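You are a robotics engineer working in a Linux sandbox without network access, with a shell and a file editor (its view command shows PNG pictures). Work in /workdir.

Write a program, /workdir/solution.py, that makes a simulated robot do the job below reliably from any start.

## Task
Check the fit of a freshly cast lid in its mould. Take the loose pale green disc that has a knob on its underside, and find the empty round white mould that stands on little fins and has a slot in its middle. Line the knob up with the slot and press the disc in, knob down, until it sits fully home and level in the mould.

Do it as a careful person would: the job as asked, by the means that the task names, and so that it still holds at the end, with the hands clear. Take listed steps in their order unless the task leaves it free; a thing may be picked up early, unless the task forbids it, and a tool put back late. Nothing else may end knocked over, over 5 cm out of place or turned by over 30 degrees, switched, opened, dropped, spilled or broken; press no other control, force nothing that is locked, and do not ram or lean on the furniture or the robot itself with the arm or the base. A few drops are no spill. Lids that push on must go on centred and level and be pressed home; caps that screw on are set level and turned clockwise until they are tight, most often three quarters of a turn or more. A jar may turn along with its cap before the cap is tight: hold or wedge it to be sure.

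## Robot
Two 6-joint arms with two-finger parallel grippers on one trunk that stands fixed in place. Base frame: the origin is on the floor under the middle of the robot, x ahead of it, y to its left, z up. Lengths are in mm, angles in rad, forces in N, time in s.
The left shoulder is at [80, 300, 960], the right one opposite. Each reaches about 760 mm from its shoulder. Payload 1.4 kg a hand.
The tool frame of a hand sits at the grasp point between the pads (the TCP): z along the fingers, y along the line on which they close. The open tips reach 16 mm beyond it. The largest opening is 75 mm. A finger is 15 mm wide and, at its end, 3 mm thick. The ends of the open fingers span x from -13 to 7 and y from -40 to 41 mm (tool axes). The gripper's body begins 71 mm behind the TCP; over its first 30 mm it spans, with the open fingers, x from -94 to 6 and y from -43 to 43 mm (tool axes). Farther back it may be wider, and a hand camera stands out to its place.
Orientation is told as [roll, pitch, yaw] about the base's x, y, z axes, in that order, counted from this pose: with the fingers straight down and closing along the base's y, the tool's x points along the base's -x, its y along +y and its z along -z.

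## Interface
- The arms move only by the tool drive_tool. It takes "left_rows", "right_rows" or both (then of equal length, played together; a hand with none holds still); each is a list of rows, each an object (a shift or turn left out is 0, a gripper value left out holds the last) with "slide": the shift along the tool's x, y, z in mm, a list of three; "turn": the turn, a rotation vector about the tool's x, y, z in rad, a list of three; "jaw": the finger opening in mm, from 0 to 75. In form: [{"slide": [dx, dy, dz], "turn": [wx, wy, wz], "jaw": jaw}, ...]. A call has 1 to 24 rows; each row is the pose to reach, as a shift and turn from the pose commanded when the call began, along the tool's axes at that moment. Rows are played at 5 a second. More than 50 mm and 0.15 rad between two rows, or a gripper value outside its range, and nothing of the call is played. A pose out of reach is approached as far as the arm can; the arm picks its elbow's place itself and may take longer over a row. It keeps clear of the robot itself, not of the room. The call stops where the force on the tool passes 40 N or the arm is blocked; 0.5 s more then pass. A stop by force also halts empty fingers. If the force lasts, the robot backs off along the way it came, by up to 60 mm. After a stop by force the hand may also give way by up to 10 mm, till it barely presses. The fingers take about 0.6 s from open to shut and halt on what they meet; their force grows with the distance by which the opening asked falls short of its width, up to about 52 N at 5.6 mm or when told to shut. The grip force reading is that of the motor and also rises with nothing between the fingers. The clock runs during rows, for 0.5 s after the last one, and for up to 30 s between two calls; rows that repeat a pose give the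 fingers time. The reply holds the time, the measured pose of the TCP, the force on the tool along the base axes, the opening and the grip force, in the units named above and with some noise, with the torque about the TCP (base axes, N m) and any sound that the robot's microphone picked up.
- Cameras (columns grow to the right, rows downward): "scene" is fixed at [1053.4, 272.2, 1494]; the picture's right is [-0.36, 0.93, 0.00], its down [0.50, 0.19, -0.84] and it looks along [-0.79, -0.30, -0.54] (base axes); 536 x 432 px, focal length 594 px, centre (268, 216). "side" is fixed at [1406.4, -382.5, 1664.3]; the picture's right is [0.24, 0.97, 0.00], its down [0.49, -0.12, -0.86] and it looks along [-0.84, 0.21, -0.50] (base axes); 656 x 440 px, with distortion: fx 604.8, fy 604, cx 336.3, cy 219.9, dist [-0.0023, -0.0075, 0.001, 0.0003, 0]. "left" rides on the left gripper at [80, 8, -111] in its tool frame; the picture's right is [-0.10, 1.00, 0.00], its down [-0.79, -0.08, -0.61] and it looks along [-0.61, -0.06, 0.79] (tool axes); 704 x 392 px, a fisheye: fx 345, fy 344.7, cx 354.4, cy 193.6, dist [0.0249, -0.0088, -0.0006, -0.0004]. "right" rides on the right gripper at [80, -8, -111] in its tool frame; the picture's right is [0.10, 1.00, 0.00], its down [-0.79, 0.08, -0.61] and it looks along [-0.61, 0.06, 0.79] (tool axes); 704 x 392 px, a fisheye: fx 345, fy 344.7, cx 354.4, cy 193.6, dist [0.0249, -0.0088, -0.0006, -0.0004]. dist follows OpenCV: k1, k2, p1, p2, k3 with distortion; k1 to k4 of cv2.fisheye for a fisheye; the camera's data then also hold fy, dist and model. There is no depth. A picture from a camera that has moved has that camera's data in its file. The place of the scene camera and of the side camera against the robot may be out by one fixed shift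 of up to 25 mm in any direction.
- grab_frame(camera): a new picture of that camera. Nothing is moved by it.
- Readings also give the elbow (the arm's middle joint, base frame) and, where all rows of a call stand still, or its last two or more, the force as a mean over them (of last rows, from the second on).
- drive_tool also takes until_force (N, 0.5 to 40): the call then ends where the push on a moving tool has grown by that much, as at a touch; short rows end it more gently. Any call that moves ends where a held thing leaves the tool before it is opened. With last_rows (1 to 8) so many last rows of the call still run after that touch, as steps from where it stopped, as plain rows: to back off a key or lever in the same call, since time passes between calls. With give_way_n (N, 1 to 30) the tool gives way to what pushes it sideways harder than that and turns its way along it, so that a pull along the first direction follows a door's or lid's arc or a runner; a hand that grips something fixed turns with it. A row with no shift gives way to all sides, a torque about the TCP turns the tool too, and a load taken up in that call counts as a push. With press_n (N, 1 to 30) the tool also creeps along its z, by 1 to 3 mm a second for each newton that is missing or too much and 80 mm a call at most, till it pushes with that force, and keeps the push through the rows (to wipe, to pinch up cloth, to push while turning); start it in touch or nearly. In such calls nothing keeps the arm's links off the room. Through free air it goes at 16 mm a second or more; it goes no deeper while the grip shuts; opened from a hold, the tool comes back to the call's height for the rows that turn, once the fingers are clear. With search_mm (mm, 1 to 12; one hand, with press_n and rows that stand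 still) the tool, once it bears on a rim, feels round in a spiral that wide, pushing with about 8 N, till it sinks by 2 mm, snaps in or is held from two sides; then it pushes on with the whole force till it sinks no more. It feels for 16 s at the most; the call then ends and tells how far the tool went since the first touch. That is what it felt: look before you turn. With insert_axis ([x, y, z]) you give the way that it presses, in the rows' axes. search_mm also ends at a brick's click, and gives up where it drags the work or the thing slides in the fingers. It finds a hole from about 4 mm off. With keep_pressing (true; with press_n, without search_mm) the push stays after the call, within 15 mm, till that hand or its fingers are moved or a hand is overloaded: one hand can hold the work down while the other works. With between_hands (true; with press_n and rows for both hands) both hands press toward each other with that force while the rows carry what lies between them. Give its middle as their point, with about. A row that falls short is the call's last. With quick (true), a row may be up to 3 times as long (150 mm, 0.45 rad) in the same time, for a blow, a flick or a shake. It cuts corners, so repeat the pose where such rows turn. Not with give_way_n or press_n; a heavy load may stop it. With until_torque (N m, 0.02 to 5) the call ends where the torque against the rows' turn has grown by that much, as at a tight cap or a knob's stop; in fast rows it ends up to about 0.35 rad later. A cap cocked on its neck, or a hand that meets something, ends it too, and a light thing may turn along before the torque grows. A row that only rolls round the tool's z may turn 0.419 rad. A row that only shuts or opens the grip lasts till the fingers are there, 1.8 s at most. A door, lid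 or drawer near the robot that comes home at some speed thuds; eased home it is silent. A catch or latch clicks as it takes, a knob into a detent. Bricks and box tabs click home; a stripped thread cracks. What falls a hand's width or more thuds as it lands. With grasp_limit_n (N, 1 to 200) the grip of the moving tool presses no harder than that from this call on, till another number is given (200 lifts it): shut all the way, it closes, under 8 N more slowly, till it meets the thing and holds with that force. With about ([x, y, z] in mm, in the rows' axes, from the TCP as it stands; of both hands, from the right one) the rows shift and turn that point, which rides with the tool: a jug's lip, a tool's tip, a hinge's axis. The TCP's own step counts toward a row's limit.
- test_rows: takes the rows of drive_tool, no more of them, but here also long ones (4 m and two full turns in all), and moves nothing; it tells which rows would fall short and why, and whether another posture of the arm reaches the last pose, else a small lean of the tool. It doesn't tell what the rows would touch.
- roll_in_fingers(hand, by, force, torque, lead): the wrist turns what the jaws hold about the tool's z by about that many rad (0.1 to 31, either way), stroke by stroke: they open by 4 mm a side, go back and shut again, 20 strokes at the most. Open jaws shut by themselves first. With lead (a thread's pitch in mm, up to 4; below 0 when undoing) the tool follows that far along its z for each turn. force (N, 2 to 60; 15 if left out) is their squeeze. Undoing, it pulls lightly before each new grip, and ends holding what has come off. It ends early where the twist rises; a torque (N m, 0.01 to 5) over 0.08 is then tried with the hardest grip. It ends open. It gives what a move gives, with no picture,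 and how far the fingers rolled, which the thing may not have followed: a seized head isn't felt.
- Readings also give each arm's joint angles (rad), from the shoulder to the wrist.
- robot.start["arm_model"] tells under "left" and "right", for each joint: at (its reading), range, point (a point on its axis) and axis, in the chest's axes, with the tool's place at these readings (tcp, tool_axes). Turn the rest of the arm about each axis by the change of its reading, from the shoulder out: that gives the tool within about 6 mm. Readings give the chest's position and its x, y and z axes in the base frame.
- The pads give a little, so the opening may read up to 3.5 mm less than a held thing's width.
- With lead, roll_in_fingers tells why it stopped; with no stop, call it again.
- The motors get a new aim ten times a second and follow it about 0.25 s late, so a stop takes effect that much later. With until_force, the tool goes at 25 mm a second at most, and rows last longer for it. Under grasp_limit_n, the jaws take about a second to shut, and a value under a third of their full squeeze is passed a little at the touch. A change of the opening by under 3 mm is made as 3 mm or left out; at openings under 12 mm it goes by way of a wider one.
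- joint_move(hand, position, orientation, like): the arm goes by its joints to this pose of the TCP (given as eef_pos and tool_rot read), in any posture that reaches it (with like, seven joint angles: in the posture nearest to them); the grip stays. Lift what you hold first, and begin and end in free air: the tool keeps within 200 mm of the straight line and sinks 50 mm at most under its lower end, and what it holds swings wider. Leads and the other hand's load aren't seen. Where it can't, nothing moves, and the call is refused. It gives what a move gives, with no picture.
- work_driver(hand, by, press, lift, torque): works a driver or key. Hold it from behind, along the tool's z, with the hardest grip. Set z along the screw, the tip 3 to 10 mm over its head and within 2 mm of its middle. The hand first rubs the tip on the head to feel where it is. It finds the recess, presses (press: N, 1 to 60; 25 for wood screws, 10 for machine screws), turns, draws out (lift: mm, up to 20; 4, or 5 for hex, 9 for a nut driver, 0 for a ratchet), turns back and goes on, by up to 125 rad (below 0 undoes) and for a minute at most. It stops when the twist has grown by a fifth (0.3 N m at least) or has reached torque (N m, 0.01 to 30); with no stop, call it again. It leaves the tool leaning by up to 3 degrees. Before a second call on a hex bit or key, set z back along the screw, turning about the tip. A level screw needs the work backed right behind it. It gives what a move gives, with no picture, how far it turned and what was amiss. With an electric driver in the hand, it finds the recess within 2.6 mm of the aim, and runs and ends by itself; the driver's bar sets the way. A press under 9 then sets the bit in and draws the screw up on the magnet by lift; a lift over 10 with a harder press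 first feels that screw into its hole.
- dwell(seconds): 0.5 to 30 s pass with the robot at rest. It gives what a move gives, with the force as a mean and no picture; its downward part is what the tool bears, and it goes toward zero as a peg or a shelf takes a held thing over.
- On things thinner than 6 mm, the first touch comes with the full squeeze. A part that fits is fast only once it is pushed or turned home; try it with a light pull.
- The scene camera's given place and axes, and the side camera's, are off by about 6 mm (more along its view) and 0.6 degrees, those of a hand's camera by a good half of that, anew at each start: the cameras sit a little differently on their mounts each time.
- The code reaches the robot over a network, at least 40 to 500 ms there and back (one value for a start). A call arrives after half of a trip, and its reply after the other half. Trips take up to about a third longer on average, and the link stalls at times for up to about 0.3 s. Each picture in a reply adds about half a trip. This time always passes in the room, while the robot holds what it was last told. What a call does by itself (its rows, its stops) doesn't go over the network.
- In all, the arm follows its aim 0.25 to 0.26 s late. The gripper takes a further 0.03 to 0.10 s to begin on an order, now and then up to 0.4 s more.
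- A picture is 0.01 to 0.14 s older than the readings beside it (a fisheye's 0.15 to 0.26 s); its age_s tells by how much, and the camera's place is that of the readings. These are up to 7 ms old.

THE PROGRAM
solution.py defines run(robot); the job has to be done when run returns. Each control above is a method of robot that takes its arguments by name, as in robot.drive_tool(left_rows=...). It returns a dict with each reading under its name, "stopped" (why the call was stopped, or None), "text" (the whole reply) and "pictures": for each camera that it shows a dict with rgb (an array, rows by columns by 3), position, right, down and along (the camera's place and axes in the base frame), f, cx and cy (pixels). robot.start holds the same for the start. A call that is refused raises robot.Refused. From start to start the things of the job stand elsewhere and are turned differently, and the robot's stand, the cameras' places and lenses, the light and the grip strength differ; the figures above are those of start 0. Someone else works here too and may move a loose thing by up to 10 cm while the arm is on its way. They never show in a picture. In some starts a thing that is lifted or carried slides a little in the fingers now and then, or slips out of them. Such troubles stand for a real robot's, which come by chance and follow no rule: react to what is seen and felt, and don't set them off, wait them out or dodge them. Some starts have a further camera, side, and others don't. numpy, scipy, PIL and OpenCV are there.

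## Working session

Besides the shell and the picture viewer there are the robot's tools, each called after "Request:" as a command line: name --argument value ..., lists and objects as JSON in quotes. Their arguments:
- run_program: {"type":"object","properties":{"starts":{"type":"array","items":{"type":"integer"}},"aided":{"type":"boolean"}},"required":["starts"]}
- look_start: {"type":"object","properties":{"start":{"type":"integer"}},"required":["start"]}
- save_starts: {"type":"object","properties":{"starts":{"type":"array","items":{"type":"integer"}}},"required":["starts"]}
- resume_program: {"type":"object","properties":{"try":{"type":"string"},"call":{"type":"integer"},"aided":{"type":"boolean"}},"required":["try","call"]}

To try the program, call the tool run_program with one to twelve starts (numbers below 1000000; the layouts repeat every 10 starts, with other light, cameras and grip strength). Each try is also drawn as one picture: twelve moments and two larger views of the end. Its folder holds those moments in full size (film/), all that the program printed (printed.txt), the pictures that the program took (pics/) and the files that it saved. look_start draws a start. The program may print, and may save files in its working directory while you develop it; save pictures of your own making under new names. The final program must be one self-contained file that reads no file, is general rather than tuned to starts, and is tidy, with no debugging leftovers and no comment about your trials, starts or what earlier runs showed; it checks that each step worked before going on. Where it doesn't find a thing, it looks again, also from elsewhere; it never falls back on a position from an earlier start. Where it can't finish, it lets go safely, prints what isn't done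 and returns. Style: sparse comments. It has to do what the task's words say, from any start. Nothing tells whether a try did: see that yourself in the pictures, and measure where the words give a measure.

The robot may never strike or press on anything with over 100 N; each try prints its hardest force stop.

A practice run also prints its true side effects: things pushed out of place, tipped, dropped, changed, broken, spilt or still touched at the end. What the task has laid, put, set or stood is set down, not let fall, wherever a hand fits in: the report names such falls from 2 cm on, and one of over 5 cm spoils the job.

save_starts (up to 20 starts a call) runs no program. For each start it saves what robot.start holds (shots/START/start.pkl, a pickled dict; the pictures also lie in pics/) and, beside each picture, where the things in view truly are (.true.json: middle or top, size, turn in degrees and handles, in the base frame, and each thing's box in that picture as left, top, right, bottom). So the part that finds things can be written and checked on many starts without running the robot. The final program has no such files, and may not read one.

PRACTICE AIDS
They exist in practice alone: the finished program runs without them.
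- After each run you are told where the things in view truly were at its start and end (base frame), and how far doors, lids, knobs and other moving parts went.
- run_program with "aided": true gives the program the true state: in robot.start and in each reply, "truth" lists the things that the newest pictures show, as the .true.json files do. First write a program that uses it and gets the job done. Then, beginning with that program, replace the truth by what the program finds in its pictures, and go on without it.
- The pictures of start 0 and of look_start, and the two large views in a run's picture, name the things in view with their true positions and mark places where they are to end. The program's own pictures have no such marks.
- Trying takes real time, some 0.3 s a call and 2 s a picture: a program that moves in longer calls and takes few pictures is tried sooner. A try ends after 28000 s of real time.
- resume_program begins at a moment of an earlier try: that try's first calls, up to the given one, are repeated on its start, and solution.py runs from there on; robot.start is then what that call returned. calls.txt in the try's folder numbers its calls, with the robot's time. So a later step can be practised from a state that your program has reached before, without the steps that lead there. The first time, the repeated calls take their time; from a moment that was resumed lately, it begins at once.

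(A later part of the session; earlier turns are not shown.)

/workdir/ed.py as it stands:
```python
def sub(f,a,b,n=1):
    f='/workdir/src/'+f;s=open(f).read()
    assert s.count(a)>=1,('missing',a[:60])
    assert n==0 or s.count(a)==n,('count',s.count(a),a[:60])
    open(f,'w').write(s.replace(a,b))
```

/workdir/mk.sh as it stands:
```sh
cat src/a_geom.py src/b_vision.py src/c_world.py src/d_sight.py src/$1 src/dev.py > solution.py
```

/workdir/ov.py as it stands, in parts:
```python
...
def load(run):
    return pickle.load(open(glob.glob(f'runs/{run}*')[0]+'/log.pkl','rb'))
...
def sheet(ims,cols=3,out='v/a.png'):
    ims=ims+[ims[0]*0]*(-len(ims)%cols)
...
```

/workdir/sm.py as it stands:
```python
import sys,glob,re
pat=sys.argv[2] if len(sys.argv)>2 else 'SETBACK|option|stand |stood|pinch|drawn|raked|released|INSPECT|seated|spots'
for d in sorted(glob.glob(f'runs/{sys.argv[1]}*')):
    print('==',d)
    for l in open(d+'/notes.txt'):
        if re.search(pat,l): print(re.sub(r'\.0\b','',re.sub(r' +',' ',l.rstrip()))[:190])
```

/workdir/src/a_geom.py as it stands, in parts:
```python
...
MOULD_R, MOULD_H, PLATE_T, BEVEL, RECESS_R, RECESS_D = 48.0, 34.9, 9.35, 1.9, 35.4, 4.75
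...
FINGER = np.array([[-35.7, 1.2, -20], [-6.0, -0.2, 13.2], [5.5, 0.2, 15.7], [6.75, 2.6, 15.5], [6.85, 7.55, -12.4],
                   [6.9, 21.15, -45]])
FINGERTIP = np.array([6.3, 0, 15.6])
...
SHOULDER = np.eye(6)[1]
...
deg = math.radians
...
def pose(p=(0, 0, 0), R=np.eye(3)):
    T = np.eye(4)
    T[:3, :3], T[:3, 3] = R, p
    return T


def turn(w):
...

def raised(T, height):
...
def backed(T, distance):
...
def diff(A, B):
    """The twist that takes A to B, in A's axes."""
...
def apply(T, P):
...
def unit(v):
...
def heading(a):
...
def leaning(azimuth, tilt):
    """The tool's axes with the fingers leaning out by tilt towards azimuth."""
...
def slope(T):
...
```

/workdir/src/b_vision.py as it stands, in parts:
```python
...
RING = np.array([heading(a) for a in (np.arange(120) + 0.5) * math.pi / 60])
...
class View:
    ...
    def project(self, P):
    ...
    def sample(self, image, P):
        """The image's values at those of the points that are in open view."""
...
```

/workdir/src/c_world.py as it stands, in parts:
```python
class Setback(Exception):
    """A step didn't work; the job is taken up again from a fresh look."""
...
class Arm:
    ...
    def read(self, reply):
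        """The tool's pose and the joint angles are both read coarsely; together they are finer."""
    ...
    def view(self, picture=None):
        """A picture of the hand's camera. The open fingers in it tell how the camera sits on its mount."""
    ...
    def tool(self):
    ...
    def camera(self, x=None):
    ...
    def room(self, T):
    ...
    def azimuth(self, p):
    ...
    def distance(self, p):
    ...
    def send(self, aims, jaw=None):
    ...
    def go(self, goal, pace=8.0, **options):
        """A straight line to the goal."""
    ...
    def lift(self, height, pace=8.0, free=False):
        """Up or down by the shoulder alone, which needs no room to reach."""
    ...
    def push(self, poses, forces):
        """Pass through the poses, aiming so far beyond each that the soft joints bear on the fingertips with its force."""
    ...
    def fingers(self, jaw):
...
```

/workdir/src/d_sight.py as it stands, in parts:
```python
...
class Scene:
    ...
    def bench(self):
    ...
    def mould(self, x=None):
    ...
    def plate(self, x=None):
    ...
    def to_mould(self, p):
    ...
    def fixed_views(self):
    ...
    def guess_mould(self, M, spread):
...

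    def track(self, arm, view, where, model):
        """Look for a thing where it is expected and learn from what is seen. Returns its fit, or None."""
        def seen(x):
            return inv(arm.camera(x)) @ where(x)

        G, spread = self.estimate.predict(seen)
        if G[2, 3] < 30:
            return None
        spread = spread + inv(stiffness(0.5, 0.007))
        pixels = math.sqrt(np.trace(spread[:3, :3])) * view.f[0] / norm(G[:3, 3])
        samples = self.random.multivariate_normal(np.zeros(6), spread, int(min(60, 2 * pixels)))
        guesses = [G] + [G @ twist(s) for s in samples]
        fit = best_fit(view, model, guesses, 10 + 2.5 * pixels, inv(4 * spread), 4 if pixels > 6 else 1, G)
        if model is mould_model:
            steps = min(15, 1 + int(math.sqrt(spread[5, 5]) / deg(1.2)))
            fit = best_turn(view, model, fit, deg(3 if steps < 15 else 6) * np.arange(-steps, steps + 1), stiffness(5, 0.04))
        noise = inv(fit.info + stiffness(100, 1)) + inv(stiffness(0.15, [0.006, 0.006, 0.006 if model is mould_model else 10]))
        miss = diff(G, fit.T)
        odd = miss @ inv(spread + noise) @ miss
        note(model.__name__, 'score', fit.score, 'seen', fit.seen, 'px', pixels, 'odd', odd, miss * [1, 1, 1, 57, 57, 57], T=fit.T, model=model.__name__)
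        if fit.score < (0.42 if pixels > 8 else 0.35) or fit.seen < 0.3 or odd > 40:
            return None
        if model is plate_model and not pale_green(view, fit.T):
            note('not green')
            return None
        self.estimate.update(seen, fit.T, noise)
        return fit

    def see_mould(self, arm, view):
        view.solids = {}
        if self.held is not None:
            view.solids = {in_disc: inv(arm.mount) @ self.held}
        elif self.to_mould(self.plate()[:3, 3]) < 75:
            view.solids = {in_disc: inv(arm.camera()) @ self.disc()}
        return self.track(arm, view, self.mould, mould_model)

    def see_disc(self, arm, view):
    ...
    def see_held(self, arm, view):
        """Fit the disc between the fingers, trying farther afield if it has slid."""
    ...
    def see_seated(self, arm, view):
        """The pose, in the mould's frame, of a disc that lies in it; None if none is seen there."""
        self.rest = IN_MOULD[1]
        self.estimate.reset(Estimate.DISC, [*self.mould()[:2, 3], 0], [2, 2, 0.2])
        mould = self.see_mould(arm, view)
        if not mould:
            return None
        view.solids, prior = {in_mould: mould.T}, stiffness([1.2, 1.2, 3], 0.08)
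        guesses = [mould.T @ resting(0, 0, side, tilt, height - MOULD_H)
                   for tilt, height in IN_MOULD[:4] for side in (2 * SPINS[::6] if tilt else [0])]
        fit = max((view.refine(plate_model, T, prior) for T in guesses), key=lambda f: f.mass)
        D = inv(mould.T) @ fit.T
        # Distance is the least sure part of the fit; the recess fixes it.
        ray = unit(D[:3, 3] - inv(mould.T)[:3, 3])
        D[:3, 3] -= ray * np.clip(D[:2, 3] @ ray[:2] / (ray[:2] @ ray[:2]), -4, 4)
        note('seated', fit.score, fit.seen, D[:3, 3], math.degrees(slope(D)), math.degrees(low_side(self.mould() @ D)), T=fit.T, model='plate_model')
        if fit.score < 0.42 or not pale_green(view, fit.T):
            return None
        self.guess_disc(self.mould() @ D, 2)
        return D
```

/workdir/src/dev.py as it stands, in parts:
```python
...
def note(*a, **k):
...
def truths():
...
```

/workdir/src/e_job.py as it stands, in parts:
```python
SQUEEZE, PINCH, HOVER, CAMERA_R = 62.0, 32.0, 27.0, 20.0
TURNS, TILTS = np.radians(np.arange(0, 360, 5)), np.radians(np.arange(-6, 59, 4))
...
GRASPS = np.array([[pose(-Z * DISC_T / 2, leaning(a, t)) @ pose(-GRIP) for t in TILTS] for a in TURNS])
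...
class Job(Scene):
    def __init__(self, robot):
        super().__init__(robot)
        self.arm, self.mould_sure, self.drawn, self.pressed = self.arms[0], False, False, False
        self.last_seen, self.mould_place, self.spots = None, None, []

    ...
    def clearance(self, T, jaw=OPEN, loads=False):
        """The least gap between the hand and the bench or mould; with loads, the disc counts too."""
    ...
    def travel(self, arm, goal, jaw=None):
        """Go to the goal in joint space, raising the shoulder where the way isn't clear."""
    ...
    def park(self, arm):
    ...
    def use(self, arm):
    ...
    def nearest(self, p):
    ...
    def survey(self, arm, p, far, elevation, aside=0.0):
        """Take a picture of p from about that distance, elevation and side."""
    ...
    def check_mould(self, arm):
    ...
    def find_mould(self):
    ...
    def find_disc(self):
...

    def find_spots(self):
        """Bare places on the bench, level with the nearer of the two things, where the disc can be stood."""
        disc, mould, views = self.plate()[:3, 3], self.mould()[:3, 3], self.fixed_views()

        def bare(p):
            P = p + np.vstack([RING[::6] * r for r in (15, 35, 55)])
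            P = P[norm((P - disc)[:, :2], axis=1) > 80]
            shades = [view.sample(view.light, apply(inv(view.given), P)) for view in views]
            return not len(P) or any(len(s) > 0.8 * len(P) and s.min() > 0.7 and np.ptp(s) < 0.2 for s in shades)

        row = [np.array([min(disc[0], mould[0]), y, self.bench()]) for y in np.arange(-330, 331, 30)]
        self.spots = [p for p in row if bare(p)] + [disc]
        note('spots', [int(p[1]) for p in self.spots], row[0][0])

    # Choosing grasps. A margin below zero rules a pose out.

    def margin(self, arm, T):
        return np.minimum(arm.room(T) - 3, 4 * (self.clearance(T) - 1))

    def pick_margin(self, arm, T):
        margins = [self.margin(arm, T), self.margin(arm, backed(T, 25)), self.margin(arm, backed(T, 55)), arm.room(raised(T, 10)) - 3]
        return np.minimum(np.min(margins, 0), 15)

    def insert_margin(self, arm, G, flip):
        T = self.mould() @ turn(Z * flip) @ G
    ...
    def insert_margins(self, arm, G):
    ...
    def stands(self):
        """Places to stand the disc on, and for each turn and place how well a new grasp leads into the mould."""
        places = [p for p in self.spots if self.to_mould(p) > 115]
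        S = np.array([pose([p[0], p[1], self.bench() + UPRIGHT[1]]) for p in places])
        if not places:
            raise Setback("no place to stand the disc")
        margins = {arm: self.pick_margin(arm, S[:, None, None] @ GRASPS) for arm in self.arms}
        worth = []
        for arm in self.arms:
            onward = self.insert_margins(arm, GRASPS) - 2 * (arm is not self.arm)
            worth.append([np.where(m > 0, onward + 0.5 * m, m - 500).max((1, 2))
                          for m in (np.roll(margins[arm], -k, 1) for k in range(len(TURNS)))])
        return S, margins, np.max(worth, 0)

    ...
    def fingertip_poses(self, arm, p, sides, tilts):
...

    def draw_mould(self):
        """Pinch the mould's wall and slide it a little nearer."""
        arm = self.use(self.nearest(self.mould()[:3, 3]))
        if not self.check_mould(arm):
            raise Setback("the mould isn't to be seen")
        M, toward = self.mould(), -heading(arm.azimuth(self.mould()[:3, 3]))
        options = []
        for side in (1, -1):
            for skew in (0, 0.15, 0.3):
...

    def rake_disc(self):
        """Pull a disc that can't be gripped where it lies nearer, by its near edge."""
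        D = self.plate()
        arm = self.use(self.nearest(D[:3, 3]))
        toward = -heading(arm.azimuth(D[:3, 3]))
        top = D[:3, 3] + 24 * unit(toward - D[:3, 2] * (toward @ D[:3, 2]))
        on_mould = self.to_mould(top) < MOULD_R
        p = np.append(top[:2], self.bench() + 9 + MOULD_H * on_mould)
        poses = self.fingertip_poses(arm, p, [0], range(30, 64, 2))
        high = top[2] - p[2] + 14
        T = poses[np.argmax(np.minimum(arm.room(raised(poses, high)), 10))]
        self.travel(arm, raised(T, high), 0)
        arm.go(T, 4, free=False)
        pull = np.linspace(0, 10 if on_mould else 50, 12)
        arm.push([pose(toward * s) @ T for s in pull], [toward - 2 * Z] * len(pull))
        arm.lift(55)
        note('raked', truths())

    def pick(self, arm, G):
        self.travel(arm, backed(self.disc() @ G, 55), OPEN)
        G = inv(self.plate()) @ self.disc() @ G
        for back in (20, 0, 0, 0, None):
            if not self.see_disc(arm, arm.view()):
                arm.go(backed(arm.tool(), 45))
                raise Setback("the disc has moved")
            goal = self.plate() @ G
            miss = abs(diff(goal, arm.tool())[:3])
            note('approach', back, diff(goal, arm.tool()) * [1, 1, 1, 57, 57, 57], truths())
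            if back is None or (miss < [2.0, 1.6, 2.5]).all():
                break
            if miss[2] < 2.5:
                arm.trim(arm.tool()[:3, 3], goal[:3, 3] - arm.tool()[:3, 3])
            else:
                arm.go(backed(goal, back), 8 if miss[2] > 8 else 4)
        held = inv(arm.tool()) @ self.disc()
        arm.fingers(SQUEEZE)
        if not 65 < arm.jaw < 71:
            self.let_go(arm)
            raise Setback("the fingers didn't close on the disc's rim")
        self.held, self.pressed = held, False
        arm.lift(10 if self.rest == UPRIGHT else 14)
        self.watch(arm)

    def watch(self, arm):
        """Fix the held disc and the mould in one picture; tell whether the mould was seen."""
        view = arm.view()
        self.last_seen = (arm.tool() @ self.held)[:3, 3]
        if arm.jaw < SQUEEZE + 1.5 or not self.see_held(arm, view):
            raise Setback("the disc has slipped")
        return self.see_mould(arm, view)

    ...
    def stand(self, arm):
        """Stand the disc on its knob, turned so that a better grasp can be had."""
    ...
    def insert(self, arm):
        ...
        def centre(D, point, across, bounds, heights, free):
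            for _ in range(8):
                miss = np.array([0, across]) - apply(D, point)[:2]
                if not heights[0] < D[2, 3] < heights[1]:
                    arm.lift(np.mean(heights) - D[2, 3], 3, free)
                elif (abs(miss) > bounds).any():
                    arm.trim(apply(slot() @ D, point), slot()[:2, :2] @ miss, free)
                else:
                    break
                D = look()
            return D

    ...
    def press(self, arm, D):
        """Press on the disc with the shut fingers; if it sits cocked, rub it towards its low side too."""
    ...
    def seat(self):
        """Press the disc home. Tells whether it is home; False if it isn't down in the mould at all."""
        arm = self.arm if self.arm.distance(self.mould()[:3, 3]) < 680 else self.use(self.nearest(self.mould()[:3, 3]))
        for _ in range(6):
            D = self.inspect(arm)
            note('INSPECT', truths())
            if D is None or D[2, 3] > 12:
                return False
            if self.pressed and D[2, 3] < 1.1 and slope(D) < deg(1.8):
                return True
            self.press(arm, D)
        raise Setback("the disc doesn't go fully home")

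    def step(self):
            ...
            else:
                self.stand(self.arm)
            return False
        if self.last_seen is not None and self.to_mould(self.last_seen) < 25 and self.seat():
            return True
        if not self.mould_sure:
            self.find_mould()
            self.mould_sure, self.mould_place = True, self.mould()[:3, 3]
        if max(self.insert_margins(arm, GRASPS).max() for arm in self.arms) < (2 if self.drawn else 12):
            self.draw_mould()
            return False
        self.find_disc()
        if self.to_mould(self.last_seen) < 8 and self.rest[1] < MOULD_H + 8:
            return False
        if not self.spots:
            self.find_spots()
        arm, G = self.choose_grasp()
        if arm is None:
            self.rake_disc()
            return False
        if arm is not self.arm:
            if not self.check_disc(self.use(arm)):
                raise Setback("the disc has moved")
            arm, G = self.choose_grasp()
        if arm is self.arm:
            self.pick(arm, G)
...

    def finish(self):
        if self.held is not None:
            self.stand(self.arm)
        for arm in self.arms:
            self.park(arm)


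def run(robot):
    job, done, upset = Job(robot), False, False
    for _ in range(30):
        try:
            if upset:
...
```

```bash
cd /workdir && head -60 runs/011_start9/notes.txt | cut -c1-170 | grep -v patch | sed 's/  */ /g'
```

```text
5 moved left 22 [ 1. 1. -8. -1. -4. 2.] jaw 75.00
7 moved right 22 [-3. 3. -8. -4. 2. 3.] jaw 75.00
11 moved left 30 [-2. -8. 17. -5. -4. -0.] jaw 75.00
12 mould_model score 0.70 seen 0.95 px 81.86 odd 2.45 [-16.33 5.94 -12.73 4.23 1.62 -0.57]
13 moved left 5 [ 0. -5. -2. 4. -2. 5.] jaw 75.00
14 mould_model score 0.70 seen 1.00 px 5.64 odd 0.11 [-0.39 0. -0.5 0.14 0.14 0.03]
15 moved left 13 [ 0. 4. 8. -5. 1. 1.] jaw 31.90
16 mould_model score 0.48 seen 1.00 px 13.74 odd 2.67 [ 3.05 -0.58 0.27 -0.29 -0.58 0.19]
17 moved left 6 [-2. 6. 0. 1. 1. -4.] jaw 31.90
18 mould_model score 0.62 seen 1.00 px 9.66 odd 8.77 [ 0.23 -0.11 1.94 -1.23 -1.48 -0.11]
19 moved left 3 [ 0. -0. 10. -2. 3. -2.] jaw 31.90
20 mould_model score 0.61 seen 1.00 px 6.70 odd 6.07 [ 0.75 -0.16 -0.87 0.51 1.23 -0.13]
21 moved left 4 [-2. 3. -8. 10. -1. -2.] jaw 31.90
22 pinch 6.10 [-4.69 0.99 -0.35 -0. -0.02 -0. ] TRUTH [553.0, -107.0, 913.0] 167.0 0 | [722.0, 61.0, 930.0] 160.0
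24 moved left 4 [ 1. -16. 7. 0. -0. -0.] jaw 31.90
25 moved left 14 [ 2. 1. -12. -1. -4. -2.] jaw 74.90
26 mould_model score 0.72 seen 1.00 px 10.60 odd 304.04 [ -7.28 -4.92 -2.13 0.28 0.62 -12.15]
26 mould_model score 0.72 seen 1.00 px 36.12 odd 0.71 [-0.15 -0.01 -2.13 -0.22 -0.64 0.04]
27 moved left 3 [-2. -9. 8. -7. 1. 1.] jaw 74.90
28 mould_model score 0.71 seen 1.00 px 3.71 odd 0.54 [ 0.24 0.48 0.7 -0.22 -0.19 -0.08]
29 moved left 13 [ -0. 8. -12. 8. 3. 1.] jaw 31.70
30 mould_model score 0.48 seen 1.00 px 12.58 odd 0.33 [-1.1 -0.71 0.82 -0.1 0.18 0.11]
31 moved left 6 [ 3. -2. 17. -14. 1. -3.] jaw 31.70
32 mould_model score 0.67 seen 1.00 px 9.83 odd 1.18 [-1.3 -0.98 0.95 -0.18 0.22 0.17]
33 moved left 3 [-1. -5. 7. -7. -6. -1.] jaw 31.70
34 mould_model score 0.54 seen 0.99 px 5.91 odd 2.15 [ 0.28 -1.28 0.96 0.14 -0.52 0.27]
35 moved left 1 [ 0. -1. -5. 13. -0. -0.] jaw 31.70
36 pinch 5.30 [-4.56 -1. 1.52 0. -0.02 -0. ] TRUTH [553.0, -107.0, 913.0] 167.0 0 | [705.0, 68.0, 930.0] 13.0
38 moved left 4 [-1. -6. -3. 5. 0. -0.] jaw 32.30
39 moved left 14 [ 0. 7. -11. 6. -0. 1.] jaw 75.00
40 mould_model score 0.49 seen 0.99 px 10.45 odd 126.05 [20.95 -0.09 -2.24 -0.13 -0.59 -3.18]
40 mould_model score 0.66 seen 1.00 px 35.34 odd 0.54 [ 0.31 -0.16 -2.33 0.39 0.47 0.18]
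41 moved left 9 [ 1. -2. -1. 0. 1. -1.] jaw 75.00
42 mould_model score 0.70 seen 1.00 px 6.41 odd 0.40 [-1.14 -0.77 -0.87 0.17 0.29 0.02]
43 moved left 20 [-1. -2. 7. -1. 0. -0.] jaw 32.30
44 mould_model score 0.51 seen 1.00 px 14.86 odd 0.40 [ 0.83 0.58 1.05 0.14 -0.13 0.43]
45 moved left 6 [ 1. 2. 4. -6. -0. -2.] jaw 32.30
46 mould_model score 0.62 seen 1.00 px 9.22 odd 1.56 [ 1.24 0.72 1.21 -0.16 -0.72 0.14]
47 moved left 3 [ 0. -3. -6. 10. -1. -1.] jaw 32.30
48 mould_model score 0.53 seen 0.99 px 6.56 odd 1.89 [-0.88 -0.5 0.22 0.36 0.54 0.05]
49 moved left 1 [ 1. 0. -2. 0. -1. -0.] jaw 32.30
50 pinch 10.30 [-2.26 0.1 0.58 -0. -0.01 -0. ] TRUTH [553.0, -107.0, 913.0] 167.0 0 | [693.0, 72.0, 931.0] 32.0
51 moved left 9 [-2. -4. -4. 13. 5. 0.] jaw 10.30
51 drawn TRUTH [553.0, -107.0, 913.0] 167.0 0 | [655.0, 86.0, 931.0] 31.0
53 moved left 4 [-1. -3. -6. 7. 2. -2.] jaw 32.10
55 moved left 22 [-2. 4. -8. 9. 3. -1.] jaw 75.00
56 mould_model score 0.66 seen 1.00 px 19.44 odd 56.51 [-9.28 8.07 -2.39 0.25 0.22 18.16]
56 mould_model score 0.66 seen 1.00 px 33.64 odd 0.17 [ 0.05 -0.05 -2.38 0.28 0.17 0.02]
58 moved left 24 [ 2. 4. -6. -0. 2. -3.] jaw 75.00
```

```bash
cd /workdir && python ov.py 011_start9 2.0 20 34 48 r48 && python - <<'E'
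from ov import *
L,N=load('011_start9')
for i in (19,20,21,33,34,35,47,48,49,50):
    r=L[i][2]
    if 'left_eef_pos' in r: print(i,L[i][0],r['left_eef_pos'],np.degrees(r['left_tool_rot']).round(1),r['left_wrist_force'],r['left_gripper_width'])
E
```

```text
20 drive_tool [722.6, 109.5, 934.2] [  6.2 -62.1 -30.4] [-10.9, 2.3, -0.6] 31.9
21 drive_tool [724.1, 108.5, 938.0] [  6.5 -62.7 -30.6] [-3.3, 0.9, -0.8] 6.1
34 drive_tool [689.7, 33.6, 935.8] [  8.4 -62.4 -20.9] [1.2, 0.1, 0.7] 31.7
35 drive_tool [691.8, 32.2, 939.5] [  8.4 -63.4 -20.9] [1.9, -0.9, -0.8] 5.3
48 drive_tool [680.1, 32.9, 935.0] [  8.8 -61.7 -21.9] [-0.9, 1.3, -0.4] 32.3
49 drive_tool [681.7, 32.7, 937.4] [  8.9 -62.3 -21.9] [-1.1, 0.0, 0.2] 10.3
50 drive_tool [643.8, 47.4, 936.4] [  8.5 -62.7 -21.7] [7.4, -4.3, -0.6] 10.3
```

View /workdir/v/a.png

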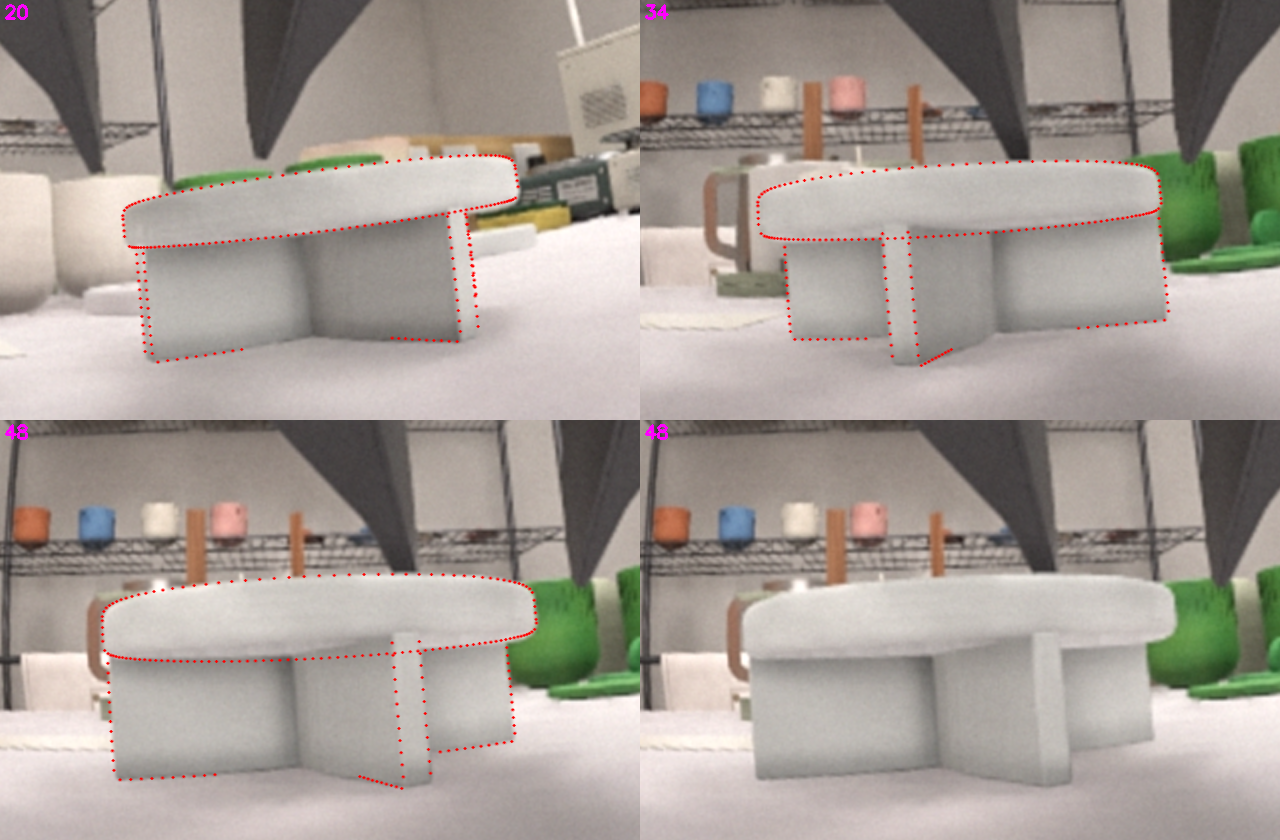

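```bash
cd /workdir && cp solution.py sol_v1.py && cat > src/x4.py <<'E'
exec(open('/dev/null').read())
def run(robot):
    job = Job(robot)
    job.find_mould()
    arm = job.arm
    for stage in range(3):
        M = job.mould(); toward = -heading(arm.azimuth(M[:3, 3]))
        p = M[:3, 3] + 6 * toward - RECESS_D * Z
        tilts = list(range(40, 70, 1))
        poses = job.fingertip_poses(arm, p, [0], tilts)
        i = np.argmax(np.minimum(arm.room(raised(poses, 16)), 6))
        G = inv(M) @ poses[i]
        note('X tilt', tilts[i], 'clear', job.clearance(raised(poses[i], 6), 36))
        if stage == 0:
            job.travel(arm, backed(raised(M @ G, 18), 20), 36)
        for height in (12, 4):
            job.see_mould(arm, arm.view())
            arm.go(raised(job.mould() @ G, height), 5)
        job.see_mould(arm, arm.view())
        T = job.mould() @ G
        arm.go(T, 3, free=False)
        arm.push([T] * 4, [-Z * f for f in (1, 2, 3, 3)])
        job.see_mould(arm, arm.view())
        note('X down', apply(inv(job.mould()) @ arm.tool(), FINGERTIP), arm.reply['left_wrist_force'], truths())
        pull = np.linspace(0, 16, 8).tolist() + [16, 16]
        before = arm.tool()
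        arm.push([pose(toward * s) @ T for s in pull], [2 * toward - 3 * Z] * len(pull))
        job.guess_mould(pose((arm.tool()[:3, 3] - before[:3, 3]) * [1, 1, 0]) @ job.mould(), 6)
        job.see_mould(arm, arm.view())
        note('X drawn', arm.tool()[:3, 3] - before[:3, 3], apply(inv(job.mould()) @ arm.tool(), FINGERTIP), arm.reply['left_wrist_force'], truths())
        arm.lift(14)
        job.see_mould(arm, arm.view())
        note('X lifted', truths())
    M = job.mould(); toward = -heading(arm.azimuth(M[:3, 3]))
    T = job.fingertip_poses(arm, M[:3, 3] + 0 * toward + 45 * Z, [0], [80])[0]
    arm.go(T, 8)
    for k in range(14):
        f = job.see_mould(arm, arm.view())
        if f: note('X cam', inv(f.T)[2, 3] + MOULD_H, 'est', arm.camera()[2, 3] - job.bench(), 'tip', apply(arm.tool(), FINGERTIP)[2] - job.bench(), arm.reply['left_wrist_force'], np.round((arm.aim - arm.q) * 1e3))
        arm.send([arm.aim + SHOULDER * 0.007] * 2)
        if arm.reply['left_wrist_force'][2] > 12: break
    arm.lift(60)
E
sed -i 1d src/x4.py
cat > mkx.sh <<'E'
python - "$1" <<'P'
import sys
s=''.join(open('src/'+f).read() for f in ('a_geom.py','b_vision.py','c_world.py','d_sight.py','e_job.py',sys.argv[1],'dev.py'))
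open('solution.py','w').write(s)
P
E
sh mkx.sh x4.py
```

```text
(no output)
```

Request:
run_program --starts '[9]' --aided true

```text
start 9: the program ran to its end; ended at 106 s after 78 calls; force stops 0; side effects: none; picture: runs/012_start9/film.png
truly, at the start (base frame, mm): knobbed disc casting middle [553.0, -107.0, 913.0], turned 77.0 degrees; mould knob small top [728.0, 65.0, 930.0], turned 82.0 degrees; finishing drawer middle [703.0, -390.0, 775.0], slid to 0.0 (shut 0.0, open 360.0); mould drawer middle [703.0, 190.0, 775.0], slid to 0.0 (shut 0.0, open 360.0); ink pad middle [799.0, 305.0, 907.0], turned -90.0 degrees; small finned lid mould middle [728.0, 65.0, 917.0], turned 82.0 degrees; thank-you card middle [805.0, 175.0, 900.0], turned -96.0 degrees
truly, at the end (base frame, mm): knobbed disc casting middle [553.0, -107.0, 913.0], turned 77.0 degrees; mould knob small top [728.0, 65.0, 930.0], turned 82.0 degrees; small finned lid mould middle [728.0, 65.0, 917.0], turned 82.0 degrees; thank-you card middle [805.0, 175.0, 900.0], turned -96.0 degrees; small flat lid mould middle [873.0, 20.0, 905.0], turned -90.0 degrees; small candle middle [938.0, 97.0, 933.0], turned 10.0 degrees; flat pot lid middle [868.0, -95.0, 903.0], turned -90.0 degrees; ink pad middle [799.0, 305.0, 907.0], turned -90.0 degrees; mould drawer middle [703.0, 190.0, 775.0], slid to 0.0 (shut 0.0, open 360.0); ink pad lid middle [872.0, 305.0, 903.0], turned to 180.0 degrees (shut 0.0, open 180.0); fourth pin of the small stand middle [998.0, 149.0, 919.0], slid to 0.0 (shut -10.0, open 15.0); large candle middle [1021.0, -4.0, 937.0], turned -75.0 degrees; wick bar middle [1045.0, 134.0, 987.0], turned -91.0 degrees; wooden wick middle [1045.0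, 134.0, 984.0], turned -91.0 degrees; small candle mould middle [1044.0, 137.0, 950.0], turned -104.0 degrees; flat disc casting middle [902.0, -209.0, 912.0], turned -90.0 degrees
truly, parts that move: finishing drawer slides from 0 (shut) to 360 (open) mm: 0 at the start, 0 to 0 on the way, 0 at the end; mould drawer slides from 0 (shut) to 360 (open) mm: 0 at the start, 0 to 0 on the way, 0 at the end; ink pad lid turns from 0 (shut) to 180 (open) degrees: 180 at the start, 180 to 180 on the way, 180 at the end; small stand spiral plate turns from -25 (shut) to 40 (open) degrees: 0 at the start, 0 to 0 on the way, 0 at the end; fourth pin of the small stand slides from -10 (shut) to 15 (open) mm: 0 at the start, 0 to 0 on the way, 0 at the end
```

```bash
cd /workdir && python sm.py 012 ' X '
```

```text
== runs/012_start9
12 X tilt 65 clear 0.88
21 X down [-7.34 2.03 -5.16] [1.7, -0.8, 4.3] TRUTH [553, -107, 913] 167 0 | [728, 65, 929] 172
23 X drawn [-7.33 2.23 5.7 ] [-13.78 3.19 0.21] [8.7, -2.9, 6.8] TRUTH [553, -107, 913] 167 0 | [728, 65, 930] 172
25 X lifted TRUTH [553, -107, 913] 167 0 | [728, 65, 930] 172
25 X tilt 66 clear 0.31
33 X down [-6.61 0.72 -3.68] [4.4, -0.8, 6.4] TRUTH [553, -107, 913] 167 0 | [728, 65, 930] 172
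35 X drawn [-12.02 3.62 3.94] [-17.07 3.01 0.37] [8.2, -2.7, 5.6] TRUTH [553, -107, 913] 167 0 | [728, 65, 930] 172
37 X lifted TRUTH [553, -107, 913] 167 0 | [728, 65, 930] 172
37 X tilt 67 clear -2.22
45 X down [-6.73 0.36 0.34] [-7.5, 2.4, 4.3] TRUTH [553, -107, 913] 167 0 | [728, 65, 930] 172
47 X drawn [-10.36 3.46 5.67] [-15.07 2.14 6.42] [8.9, -4, 6.7] TRUTH [553, -107, 913] 167 0 | [728, 65, 930] 172
49 X lifted TRUTH [553, -107, 913] 167 0 | [728, 65, 930] 172
51 X cam 20.27 est 21.00 tip 73.46 [-3.2, 0.4, -0.8] [ 1. -9. 2. -4. -1. -1.]
53 X cam 20.56 est 21.36 tip 74.55 [3.7, -1.5, 0.5] [ 1. -1. -0. 1. -1. -1.]
55 X cam 20.17 est 20.64 tip 73.31 [-3.4, 1.4, 0.6] [ 1. 4. 2. -4. -0. -1.]
57 X cam 20.27 est 20.56 tip 73.39 [-1.7, 1.3, 1] [ 1. 11. 2. -2. -1. -1.]
59 X cam 19.90 est 19.99 tip 73.07 [0.7, -0.3, 2.4] [ 0. 16. 2. 1. -1. -1.]
61 X cam 16.81 est 16.71 tip 68.97 [-3.7, 0.2, 1.6] [ 0. 17. 2. 1. -0. -1.]
63 X cam 16.62 est 16.87 tip 69.05 [-6.3, 1.4, 2.6] [ 0. 23. 4. -1. -1. -1.]
65 X cam 16.74 est 16.83 tip 68.98 [-4.4, 1.9, 4.2] [ 1. 30. 4. -1. -1. -1.]
67 X cam 16.80 est 16.80 tip 68.96 [-5.7, 1.6, 4.9] [ 0. 37. 4. -1. -0. -1.]
69 X cam 16.80 est 16.82 tip 68.93 [-2, 0.5, 5.2] [ 2. 44. 5. -2. -0. -1.]
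71 X cam 16.96 est 16.65 tip 68.29 [-9, 3.6, 4.6] [ 0. 46. 12. -9. -1. -1.]
73 X cam 17.03 est 16.71 tip 68.49 [-7.5, 2.6, 6.2] [ 1. 53. 12. -7. -1. -1.]
75 X cam 16.36 est 16.89 tip 68.55 [-6, 2.6, 8.1] [ 2. 56. 20. -13. -1. -1.]
77 X cam 16.96 est 16.73 tip 68.54 [-6.6, 1.7, 9.3] [ 1. 63. 19. -11. -1. -1.]
```

```bash
cd /workdir && python - <<'E'
from ov import *
L,N=load('011_start5')
ims=[]
for i in (19,20):
    pic=list(L[i][2]['pictures'].values())[0];v=View(pic);im=np.asarray(pic['rgb']).copy()
    out=[]
    for y in np.arange(-330,331,30):
        p=np.array([557,y,900.]);P=p+np.vstack([RING[::6]*r for r in (15,35,55)])
        s=v.sample(v.light,apply(inv(v.given),P))
        out.append('%d:%d/%.2f/%.2f'%(y,len(s),s.min() if len(s) else 0,np.ptp(s) if len(s) else 0))
        cv2.circle(im,tuple(int(a) for a in v.project(apply(inv(v.given),p))),2,(255,0,0),-1)
    print(' '.join(out));ims.append(cv2.resize(im,(640,440)))
sheet(ims,2)
E
```

```text
-330:60/0.43/0.59 -300:60/0.22/0.79 -270:60/0.14/0.85 -240:60/0.12/0.90 -210:60/0.12/0.87 -180:60/0.13/0.87 -150:60/0.12/0.83 -120:60/0.15/0.82 -90:60/0.09/0.89 -60:60/0.09/0.87 -30:60/0.08/0.88 0:60/0.17/0.85 30:60/0.21/0.86 60:60/0.79/0.29 90:60/0.33/0.75 120:60/0.31/0.77 150:60/0.55/0.51 180:60/0.64/0.41 210:60/0.69/0.32 240:60/0.93/0.08 270:60/0.98/0.03 300:60/0.99/0.01 330:60/0.99/0.02
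-330:60/0.28/0.81 -300:60/0.34/0.72 -270:60/0.37/0.66 -240:60/0.38/0.67 -210:60/0.33/0.72 -180:60/0.34/0.70 -150:60/0.34/0.69 -120:60/0.34/0.69 -90:60/0.34/0.70 -60:60/0.30/0.72 -30:60/0.20/0.82 0:60/0.20/0.25 30:60/0.18/0.25 60:60/0.19/0.84 90:60/0.19/0.83 120:60/0.21/0.82 150:60/0.23/0.81 180:60/0.64/0.38 210:60/0.65/0.37 240:60/0.81/0.21 270:60/0.98/0.04 300:60/0.97/0.04 330:60/0.97/0.04
```

View /workdir/v/a.png

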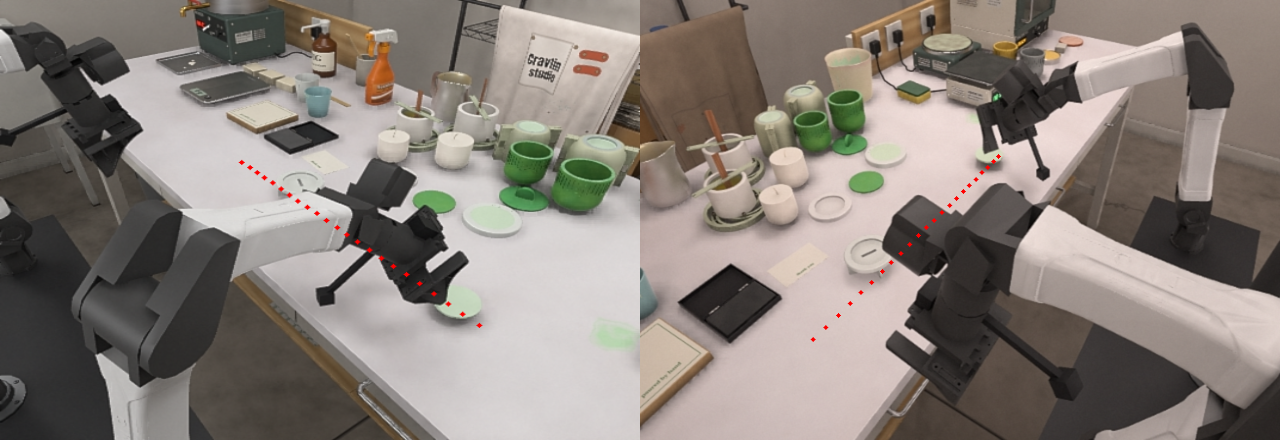

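```bash
cd /workdir && grep -n -A14 'released' runs/011_start3/notes.txt | head -5; awk '$1>76' runs/011_start3/notes.txt | grep -v moved | cut -c1-130 | sed 's/  */ /g' | head -24; python - <<'E'
from ed import sub
import re
f='e_job.py'
s=open('src/'+f).read()
a=s.index('    def draw_mould(self):');b=s.index('    def rake_disc(self):')
s=s[:a]+'''    def too_far(self):
        return self.nearest(self.mould()[:3, 3]).distance(self.mould()[:3, 3]) > EASY_REACH + 25

    def in_the_way(self, p):
        """Whether a disc at p would be hit when the mould is drawn nearer."""
        M = self.mould()[:3, 3]
        lane = M - np.outer(np.arange(0, 240, 20), heading(self.nearest(M).azimuth(M)))
        return self.too_far() and norm((lane - p)[:, :2], axis=1).min() < 115

    def draw_mould(self):
        """Pinch the mould's wall and slide it to where a hand can work over it."""
        arm = self.use(self.nearest(self.mould()[:3, 3]))
        if not self.check_mould(arm):
            raise Setback("the mould isn't to be seen")
        M, azimuth, options = self.mould(), arm.azimuth(self.mould()[:3, 3]), []
        for side in (1, -1):
            for skew in (0.05, 0.12, 0.2, 0.3):
                p = M[:3, 3] + heading(azimuth + side * (math.pi / 2 + 0.2 + skew)) * (RECESS_R + MOULD_R) / 2 - 4 * Z
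                for tilt in range(40, 66):
                    T = pose(p, leaning(azimuth + side * 0.2, deg(tilt))) @ pose(-FINGERTIP)
                    options.append((min(arm.room(raised(T, 14)), 7) - 20 * skew - 0.5 * tilt, inv(M) @ T))
        G = max(options, key=lambda option: option[0])[1]
        self.travel(arm, backed(raised(M @ G, 18), 20), PINCH)
        for height in (12, 4, 0, 0, 0):
            if not self.see_mould(arm, arm.view()):
                arm.lift(25)
                raise Setback("the mould has moved")
            miss = apply(self.mould() @ G, FINGERTIP) - apply(arm.tool(), FINGERTIP)
            note('pinching', height, miss)
            if not height and miss[2] > -1.2 and norm(miss) < 4:
                break
            arm.go(raised(self.mould() @ G, height), 4, free=height > 0)
        if self.home is None:
            self.home = self.mould()
        self.mould_sure = False
        arm.fingers(9.5)
        self.guess_mould(self.mould(), 8)
        self.see_mould(arm, arm.view())
        note('pinch', arm.jaw, diff(self.mould() @ G, arm.tool()), truths())
        if arm.jaw > 10:
            before, M = arm.tool(), self.mould()
            twisted = (diff(M, self.home)[5] + math.pi / 4) % (math.pi / 2) - math.pi / 4
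            goal = pose(heading(azimuth) * (EASY_REACH - arm.distance(M[:3, 3])) + Z / 2) @ M @ turn(Z * twisted)
            arm.go(goal @ inv(M) @ before, 5, free=False)
            self.guess_mould(arm.tool() @ inv(before) @ M, 8)
            note('drawn', truths())
        arm.fingers(PINCH)
        arm.lift(25)

    def astray(self):
        return self.home is not None and self.to_mould(self.home[:3, 3]) > 24

    def return_mould(self, arm):
        """Push the mould back to where it stood, with a finger to either side of its middle."""
        way = (self.home - self.mould())[:3, 3] * [1, 1, 0]
        azimuth, gap = math.atan2(way[1], way[0]), 50
        p = self.home[:3, 3] - unit(way) * (math.sqrt(MOULD_R ** 2 - gap ** 2 / 4) + 4) - 7 * Z
        poses = np.array([pose(p, leaning(azimuth, deg(tilt))) @ pose(-FINGER[1] * [1, 0, 1]) for tilt in range(42, 58, 2)])
        T = poses[np.argmax(np.minimum(arm.room(poses), 6))]
        self.travel(arm, pose(-way - 22 * unit(way)) @ T, gap)
        self.see_mould(arm, arm.view())
        arm.go(pose((self.mould() - self.home)[:3, 3] - 6 * unit(way)) @ T, 5)
        arm.go(T, 5, free=False)
        self.guess_mould(pose(way - 4 * unit(way)) @ self.mould(), 8)
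        arm.go(pose(-25 * unit(way)) @ arm.tool(), 8)
        note('returned', truths())

'''+s[b:]
a=s.index('    def find_spots(self):');b=s.index('    # Choosing grasps.')
s=s[:a]+'''    def find_spots(self):
        """Bare places on the bench where the disc can be stood: level with the nearer of the two things, or nearer."""
        disc, views = self.plate()[:3, 3], [(view, view.given) for view in self.fixed_views()]
        self.front = min(self.front, disc[0], self.mould()[0, 3])
        view = self.survey(self.arm, np.array([self.front, 0, self.bench()]), 340, 45)
        self.see_mould(self.arm, view)
        view.solids = {}
        views.append((view, self.arm.camera()))

        def bare(p):
            P = p + np.vstack([RING[::6] * r for r in (15, 35, 55)])
            P = P[norm((P - disc)[:, :2], axis=1) > 80]
            shades = [view.sample(view.light, apply(inv(camera), P)) for view, camera in views]
            return not len(P) or any(len(s) > 0.8 * len(P) and s.min() > 0.7 and np.ptp(s) < 0.2 for s in shades)

        self.spots = [disc]
        for y in range(-320, 321, 40):
            for x in np.arange(self.front, min(self.front - 1, 490), -45):
                if not bare(np.array([x, y, self.bench()])):
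                    break
                self.spots.append(np.array([x, y, self.bench()]))
        note('spots', ' '.join('%d,%d' % (p[0], p[1]) for p in self.spots))

'''+s[b:]
open('src/'+f,'w').write(s)
sub(f,'SQUEEZE, PINCH, HOVER, CAMERA_R = 62.0, 32.0, 27.0, 20.0','SQUEEZE, PINCH, HOVER, CAMERA_R, EASY_REACH = 62.0, 32.0, 27.0, 18.0, 625.0')
sub(f,'''self.arm, self.mould_sure, self.drawn, self.pressed = self.arms[0], False, False, False
        self.last_seen, self.mould_place, self.spots = None, None, []''','''self.arm, self.mould_sure, self.pressed = self.arms[0], False, False
        self.last_seen, self.mould_place, self.home, self.spots, self.front = None, None, None, [], math.inf''')
sub(f,"if self.to_mould(p) > 115]","if self.to_mould(p) > 115 and not self.in_the_way(p)]")
sub(f,'''        if max(self.insert_margins(arm, GRASPS).max() for arm in self.arms) < (2 if self.drawn else 12):
            self.draw_mould()
            return False
        self.find_disc()
        if self.to_mould(self.last_seen) < 8 and self.rest[1] < MOULD_H + 8:
            return False
''','''        self.find_disc()
        if self.to_mould(self.last_seen) < 8 and self.rest[1] < MOULD_H + 8:
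            return False
        if self.too_far() and not self.in_the_way(self.last_seen):
            self.draw_mould()
            return False
''')
sub(f,'''            if self.pressed and D[2, 3] < 1.1 and slope(D) < deg(1.8):
                return True
            self.press(arm, D)
''','''            if not (self.pressed and D[2, 3] < 1.1 and slope(D) < deg(1.8)):
                self.press(arm, D)
            elif self.astray():
                self.return_mould(arm)
            else:
                return True
''')
sub(f,"        for _ in range(6):\n            D = self.inspect","        for _ in range(8):\n            D = self.inspect")
sub(f,"arm = self.arm if self.arm.distance(self.mould()[:3, 3]) < 680 else self.use(self.nearest(self.mould()[:3, 3]))","near = self.home is None and self.arm.distance(self.mould()[:3, 3]) < 680\n        arm = self.arm if near else self.use(self.nearest(self.mould()[:3, 3]))")
sub('d_sight.py','if fit.score < 0.42 or not pale_green','if fit.score < 0.3 or not pale_green')
E
```

```text
115:76 released TRUTH [634.0, 61.0, 922.0] 103.0 0 | [634.0, 61.0, 930.0] 106.0
116-77 moved left 11 [-0. -2.  4.  5. -1.  2.] jaw 75.00
117-78 mould_model score 0.42 seen 0.45 px 10.47 odd 4.92 [-0.33 -1.27 -2.44 -0.2   0.22  1.52]
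118-78 seated 0.68 0.67 [-0.45  0.37  0.29] 0.55 -16.03
119-78 INSPECT TRUTH [634.0, 61.0, 922.0] 103.0 0 | [634.0, 61.0, 930.0] 106.0
78 mould_model score 0.42 seen 0.45 px 10.47 odd 4.92 [-0.33 -1.27 -2.44 -0.2 0.22 1.52]
78 seated 0.68 0.67 [-0.45 0.37 0.29] 0.55 -16.03
78 INSPECT TRUTH [634.0, 61.0, 922.0] 103.0 0 | [634.0, 61.0, 930.0] 106.0
80 mould_model score 0.39 seen 0.59 px 10.19 odd 3.29 [ 0.16 1.05 2.42 -0.15 -0.28 -0.82]
82 rubbed [ 2.41 -0.82 2.08] [-0.2, 0.3, 4.2] TRUTH [634.0, 61.0, 922.0] 103.0 0 | [634.0, 61.0, 930.0] 106.0
83 pressed [ 3.62 -1.49 3.71] TRUTH [634.0, 61.0, 922.0] 103.0 0 | [634.0, 61.0, 930.0] 106.0
86 mould_model score 0.41 seen 0.45 px 11.05 odd 0.38 [ 0. 1.01 -0.52 0.09 0.04 0.28]
88 mould_model score 0.37 seen 0.54 px 13.50 odd 1.14 [ 0.67 1.29 1.7 0. -0.39 0.01]
90 mould_model score 0.36 seen 0.46 px 14.61 odd 3.00 [-0.91 2.68 -0.12 -0.12 -0.35 0.81]
90 INSPECT TRUTH [634.0, 61.0, 922.0] 103.0 0 | [634.0, 61.0, 930.0] 106.0
92 mould_model score 0.41 seen 0.47 px 10.93 odd 1.85 [-1.58 -0.02 -4.65 0.25 0.24 0.4 ]
92 patch [639.46 49.04 926.84] score 0.68 tilt 0.70 z 935.00 ring 0.00 True
92 plate_model score 0.70 seen 0.32 px 24.16 odd 0.01 [ 1.01 -0.38 -0.46 0.04 0.14 -0. ]
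92 spin 0.00 0.00 False
94 mould_model score 0.34 seen 0.64 px 12.67 odd 0.70 [ 0.88 1.25 0.66 0.1 -0.31 0.13]
94 plate_model score 0.63 seen 0.66 px 14.39 odd 0.30 [ 1.18 0.22 1.88 -0.03 -0.35 0.08]
94 spin 0.00 0.00 False
97 mould_model score 0.39 seen 0.45 px 13.73 odd 1.69 [-0.48 2.25 -1.35 -0.13 -0. 0.5 ]
97 plate_model score 0.66 seen 0.31 px 13.58 odd 0.13 [ 0.11 0.4 0.19 -0.25 -0.07 -0.03]
97 spin 0.00 0.00 False
99 mould_model score 0.39 seen 0.46 px 11.44 odd 0.42 [-0.89 1.51 -1.55 0.31 0.15 -0.29]
101 mould_model score 0.42 seen 0.46 px 13.87 odd 12.50 [ 0.65 0.31 -1.19 1.95 -1.08 0.1 ]
103 mould_model score 0.37 seen 0.43 px 14.73 odd 1.81 [-1.33 2.23 -0.55 -0.22 -0.33 0.54]
103 INSPECT TRUTH [634.0, 61.0, 922.0] 103.0 0 | [634.0, 61.0, 930.0] 106.0
```

```bash
cd /workdir && python - <<'E'
from ed import sub
f='d_sight.py'
sub(f,'def track(self, arm, view, where, model):','def track(self, arm, view, where, model, least=0.35):')
sub(f,'if fit.score < (0.42 if pixels > 8 else 0.35) or','if fit.score < least + 0.07 * (pixels > 8) or')
sub(f,'''            view.solids = {in_disc: inv(arm.camera()) @ self.disc()}
        return''','''            view.solids = {in_disc: inv(arm.camera()) @ self.disc()}
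            return self.track(arm, view, self.mould, mould_model, 0.23)
        return''')
f='e_job.py'
sub(f,'''    def watch(self, arm):''','''    def watch(self, arm, needed=True):''')
sub(f,'''        if arm.jaw < SQUEEZE + 1.5 or not self.see_held(arm, view):
            raise Setback("the disc has slipped")
''','''        if arm.jaw < SQUEEZE + 1.5:
            raise Setback("the disc has slipped out")
        if not self.see_held(arm, view) and needed:
            self.votes[:] = 0
            raise Setback("the disc has shifted in the fingers")
''')
sub(f,'''            self.watch(arm)
            arm.go(raised(D, height) @ inv(self.held), 3, free=height > 0)
        self.watch(arm)
''','''            self.watch(arm, False)
            arm.go(raised(D, height) @ inv(self.held), 3, free=height > 0)
        self.watch(arm, False)
''')
sub(f,'''    def finish(self):
        if self.held is not None:
            self.stand(self.arm)
        for arm in self.arms:
            self.park(arm)
''','''    def finish(self):
        """Leave nothing in the hand, and the hands clear."""
        for _ in range(3):
            try:
                if self.held is not None:
                    self.stand(self.arm)
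                self.park(self.arm)
                return
            except (Setback, self.robot.Refused) as setback:
                print("Setback:", setback)
''')
E
sh mk.sh e_job.py
```

```text
(no output)
```

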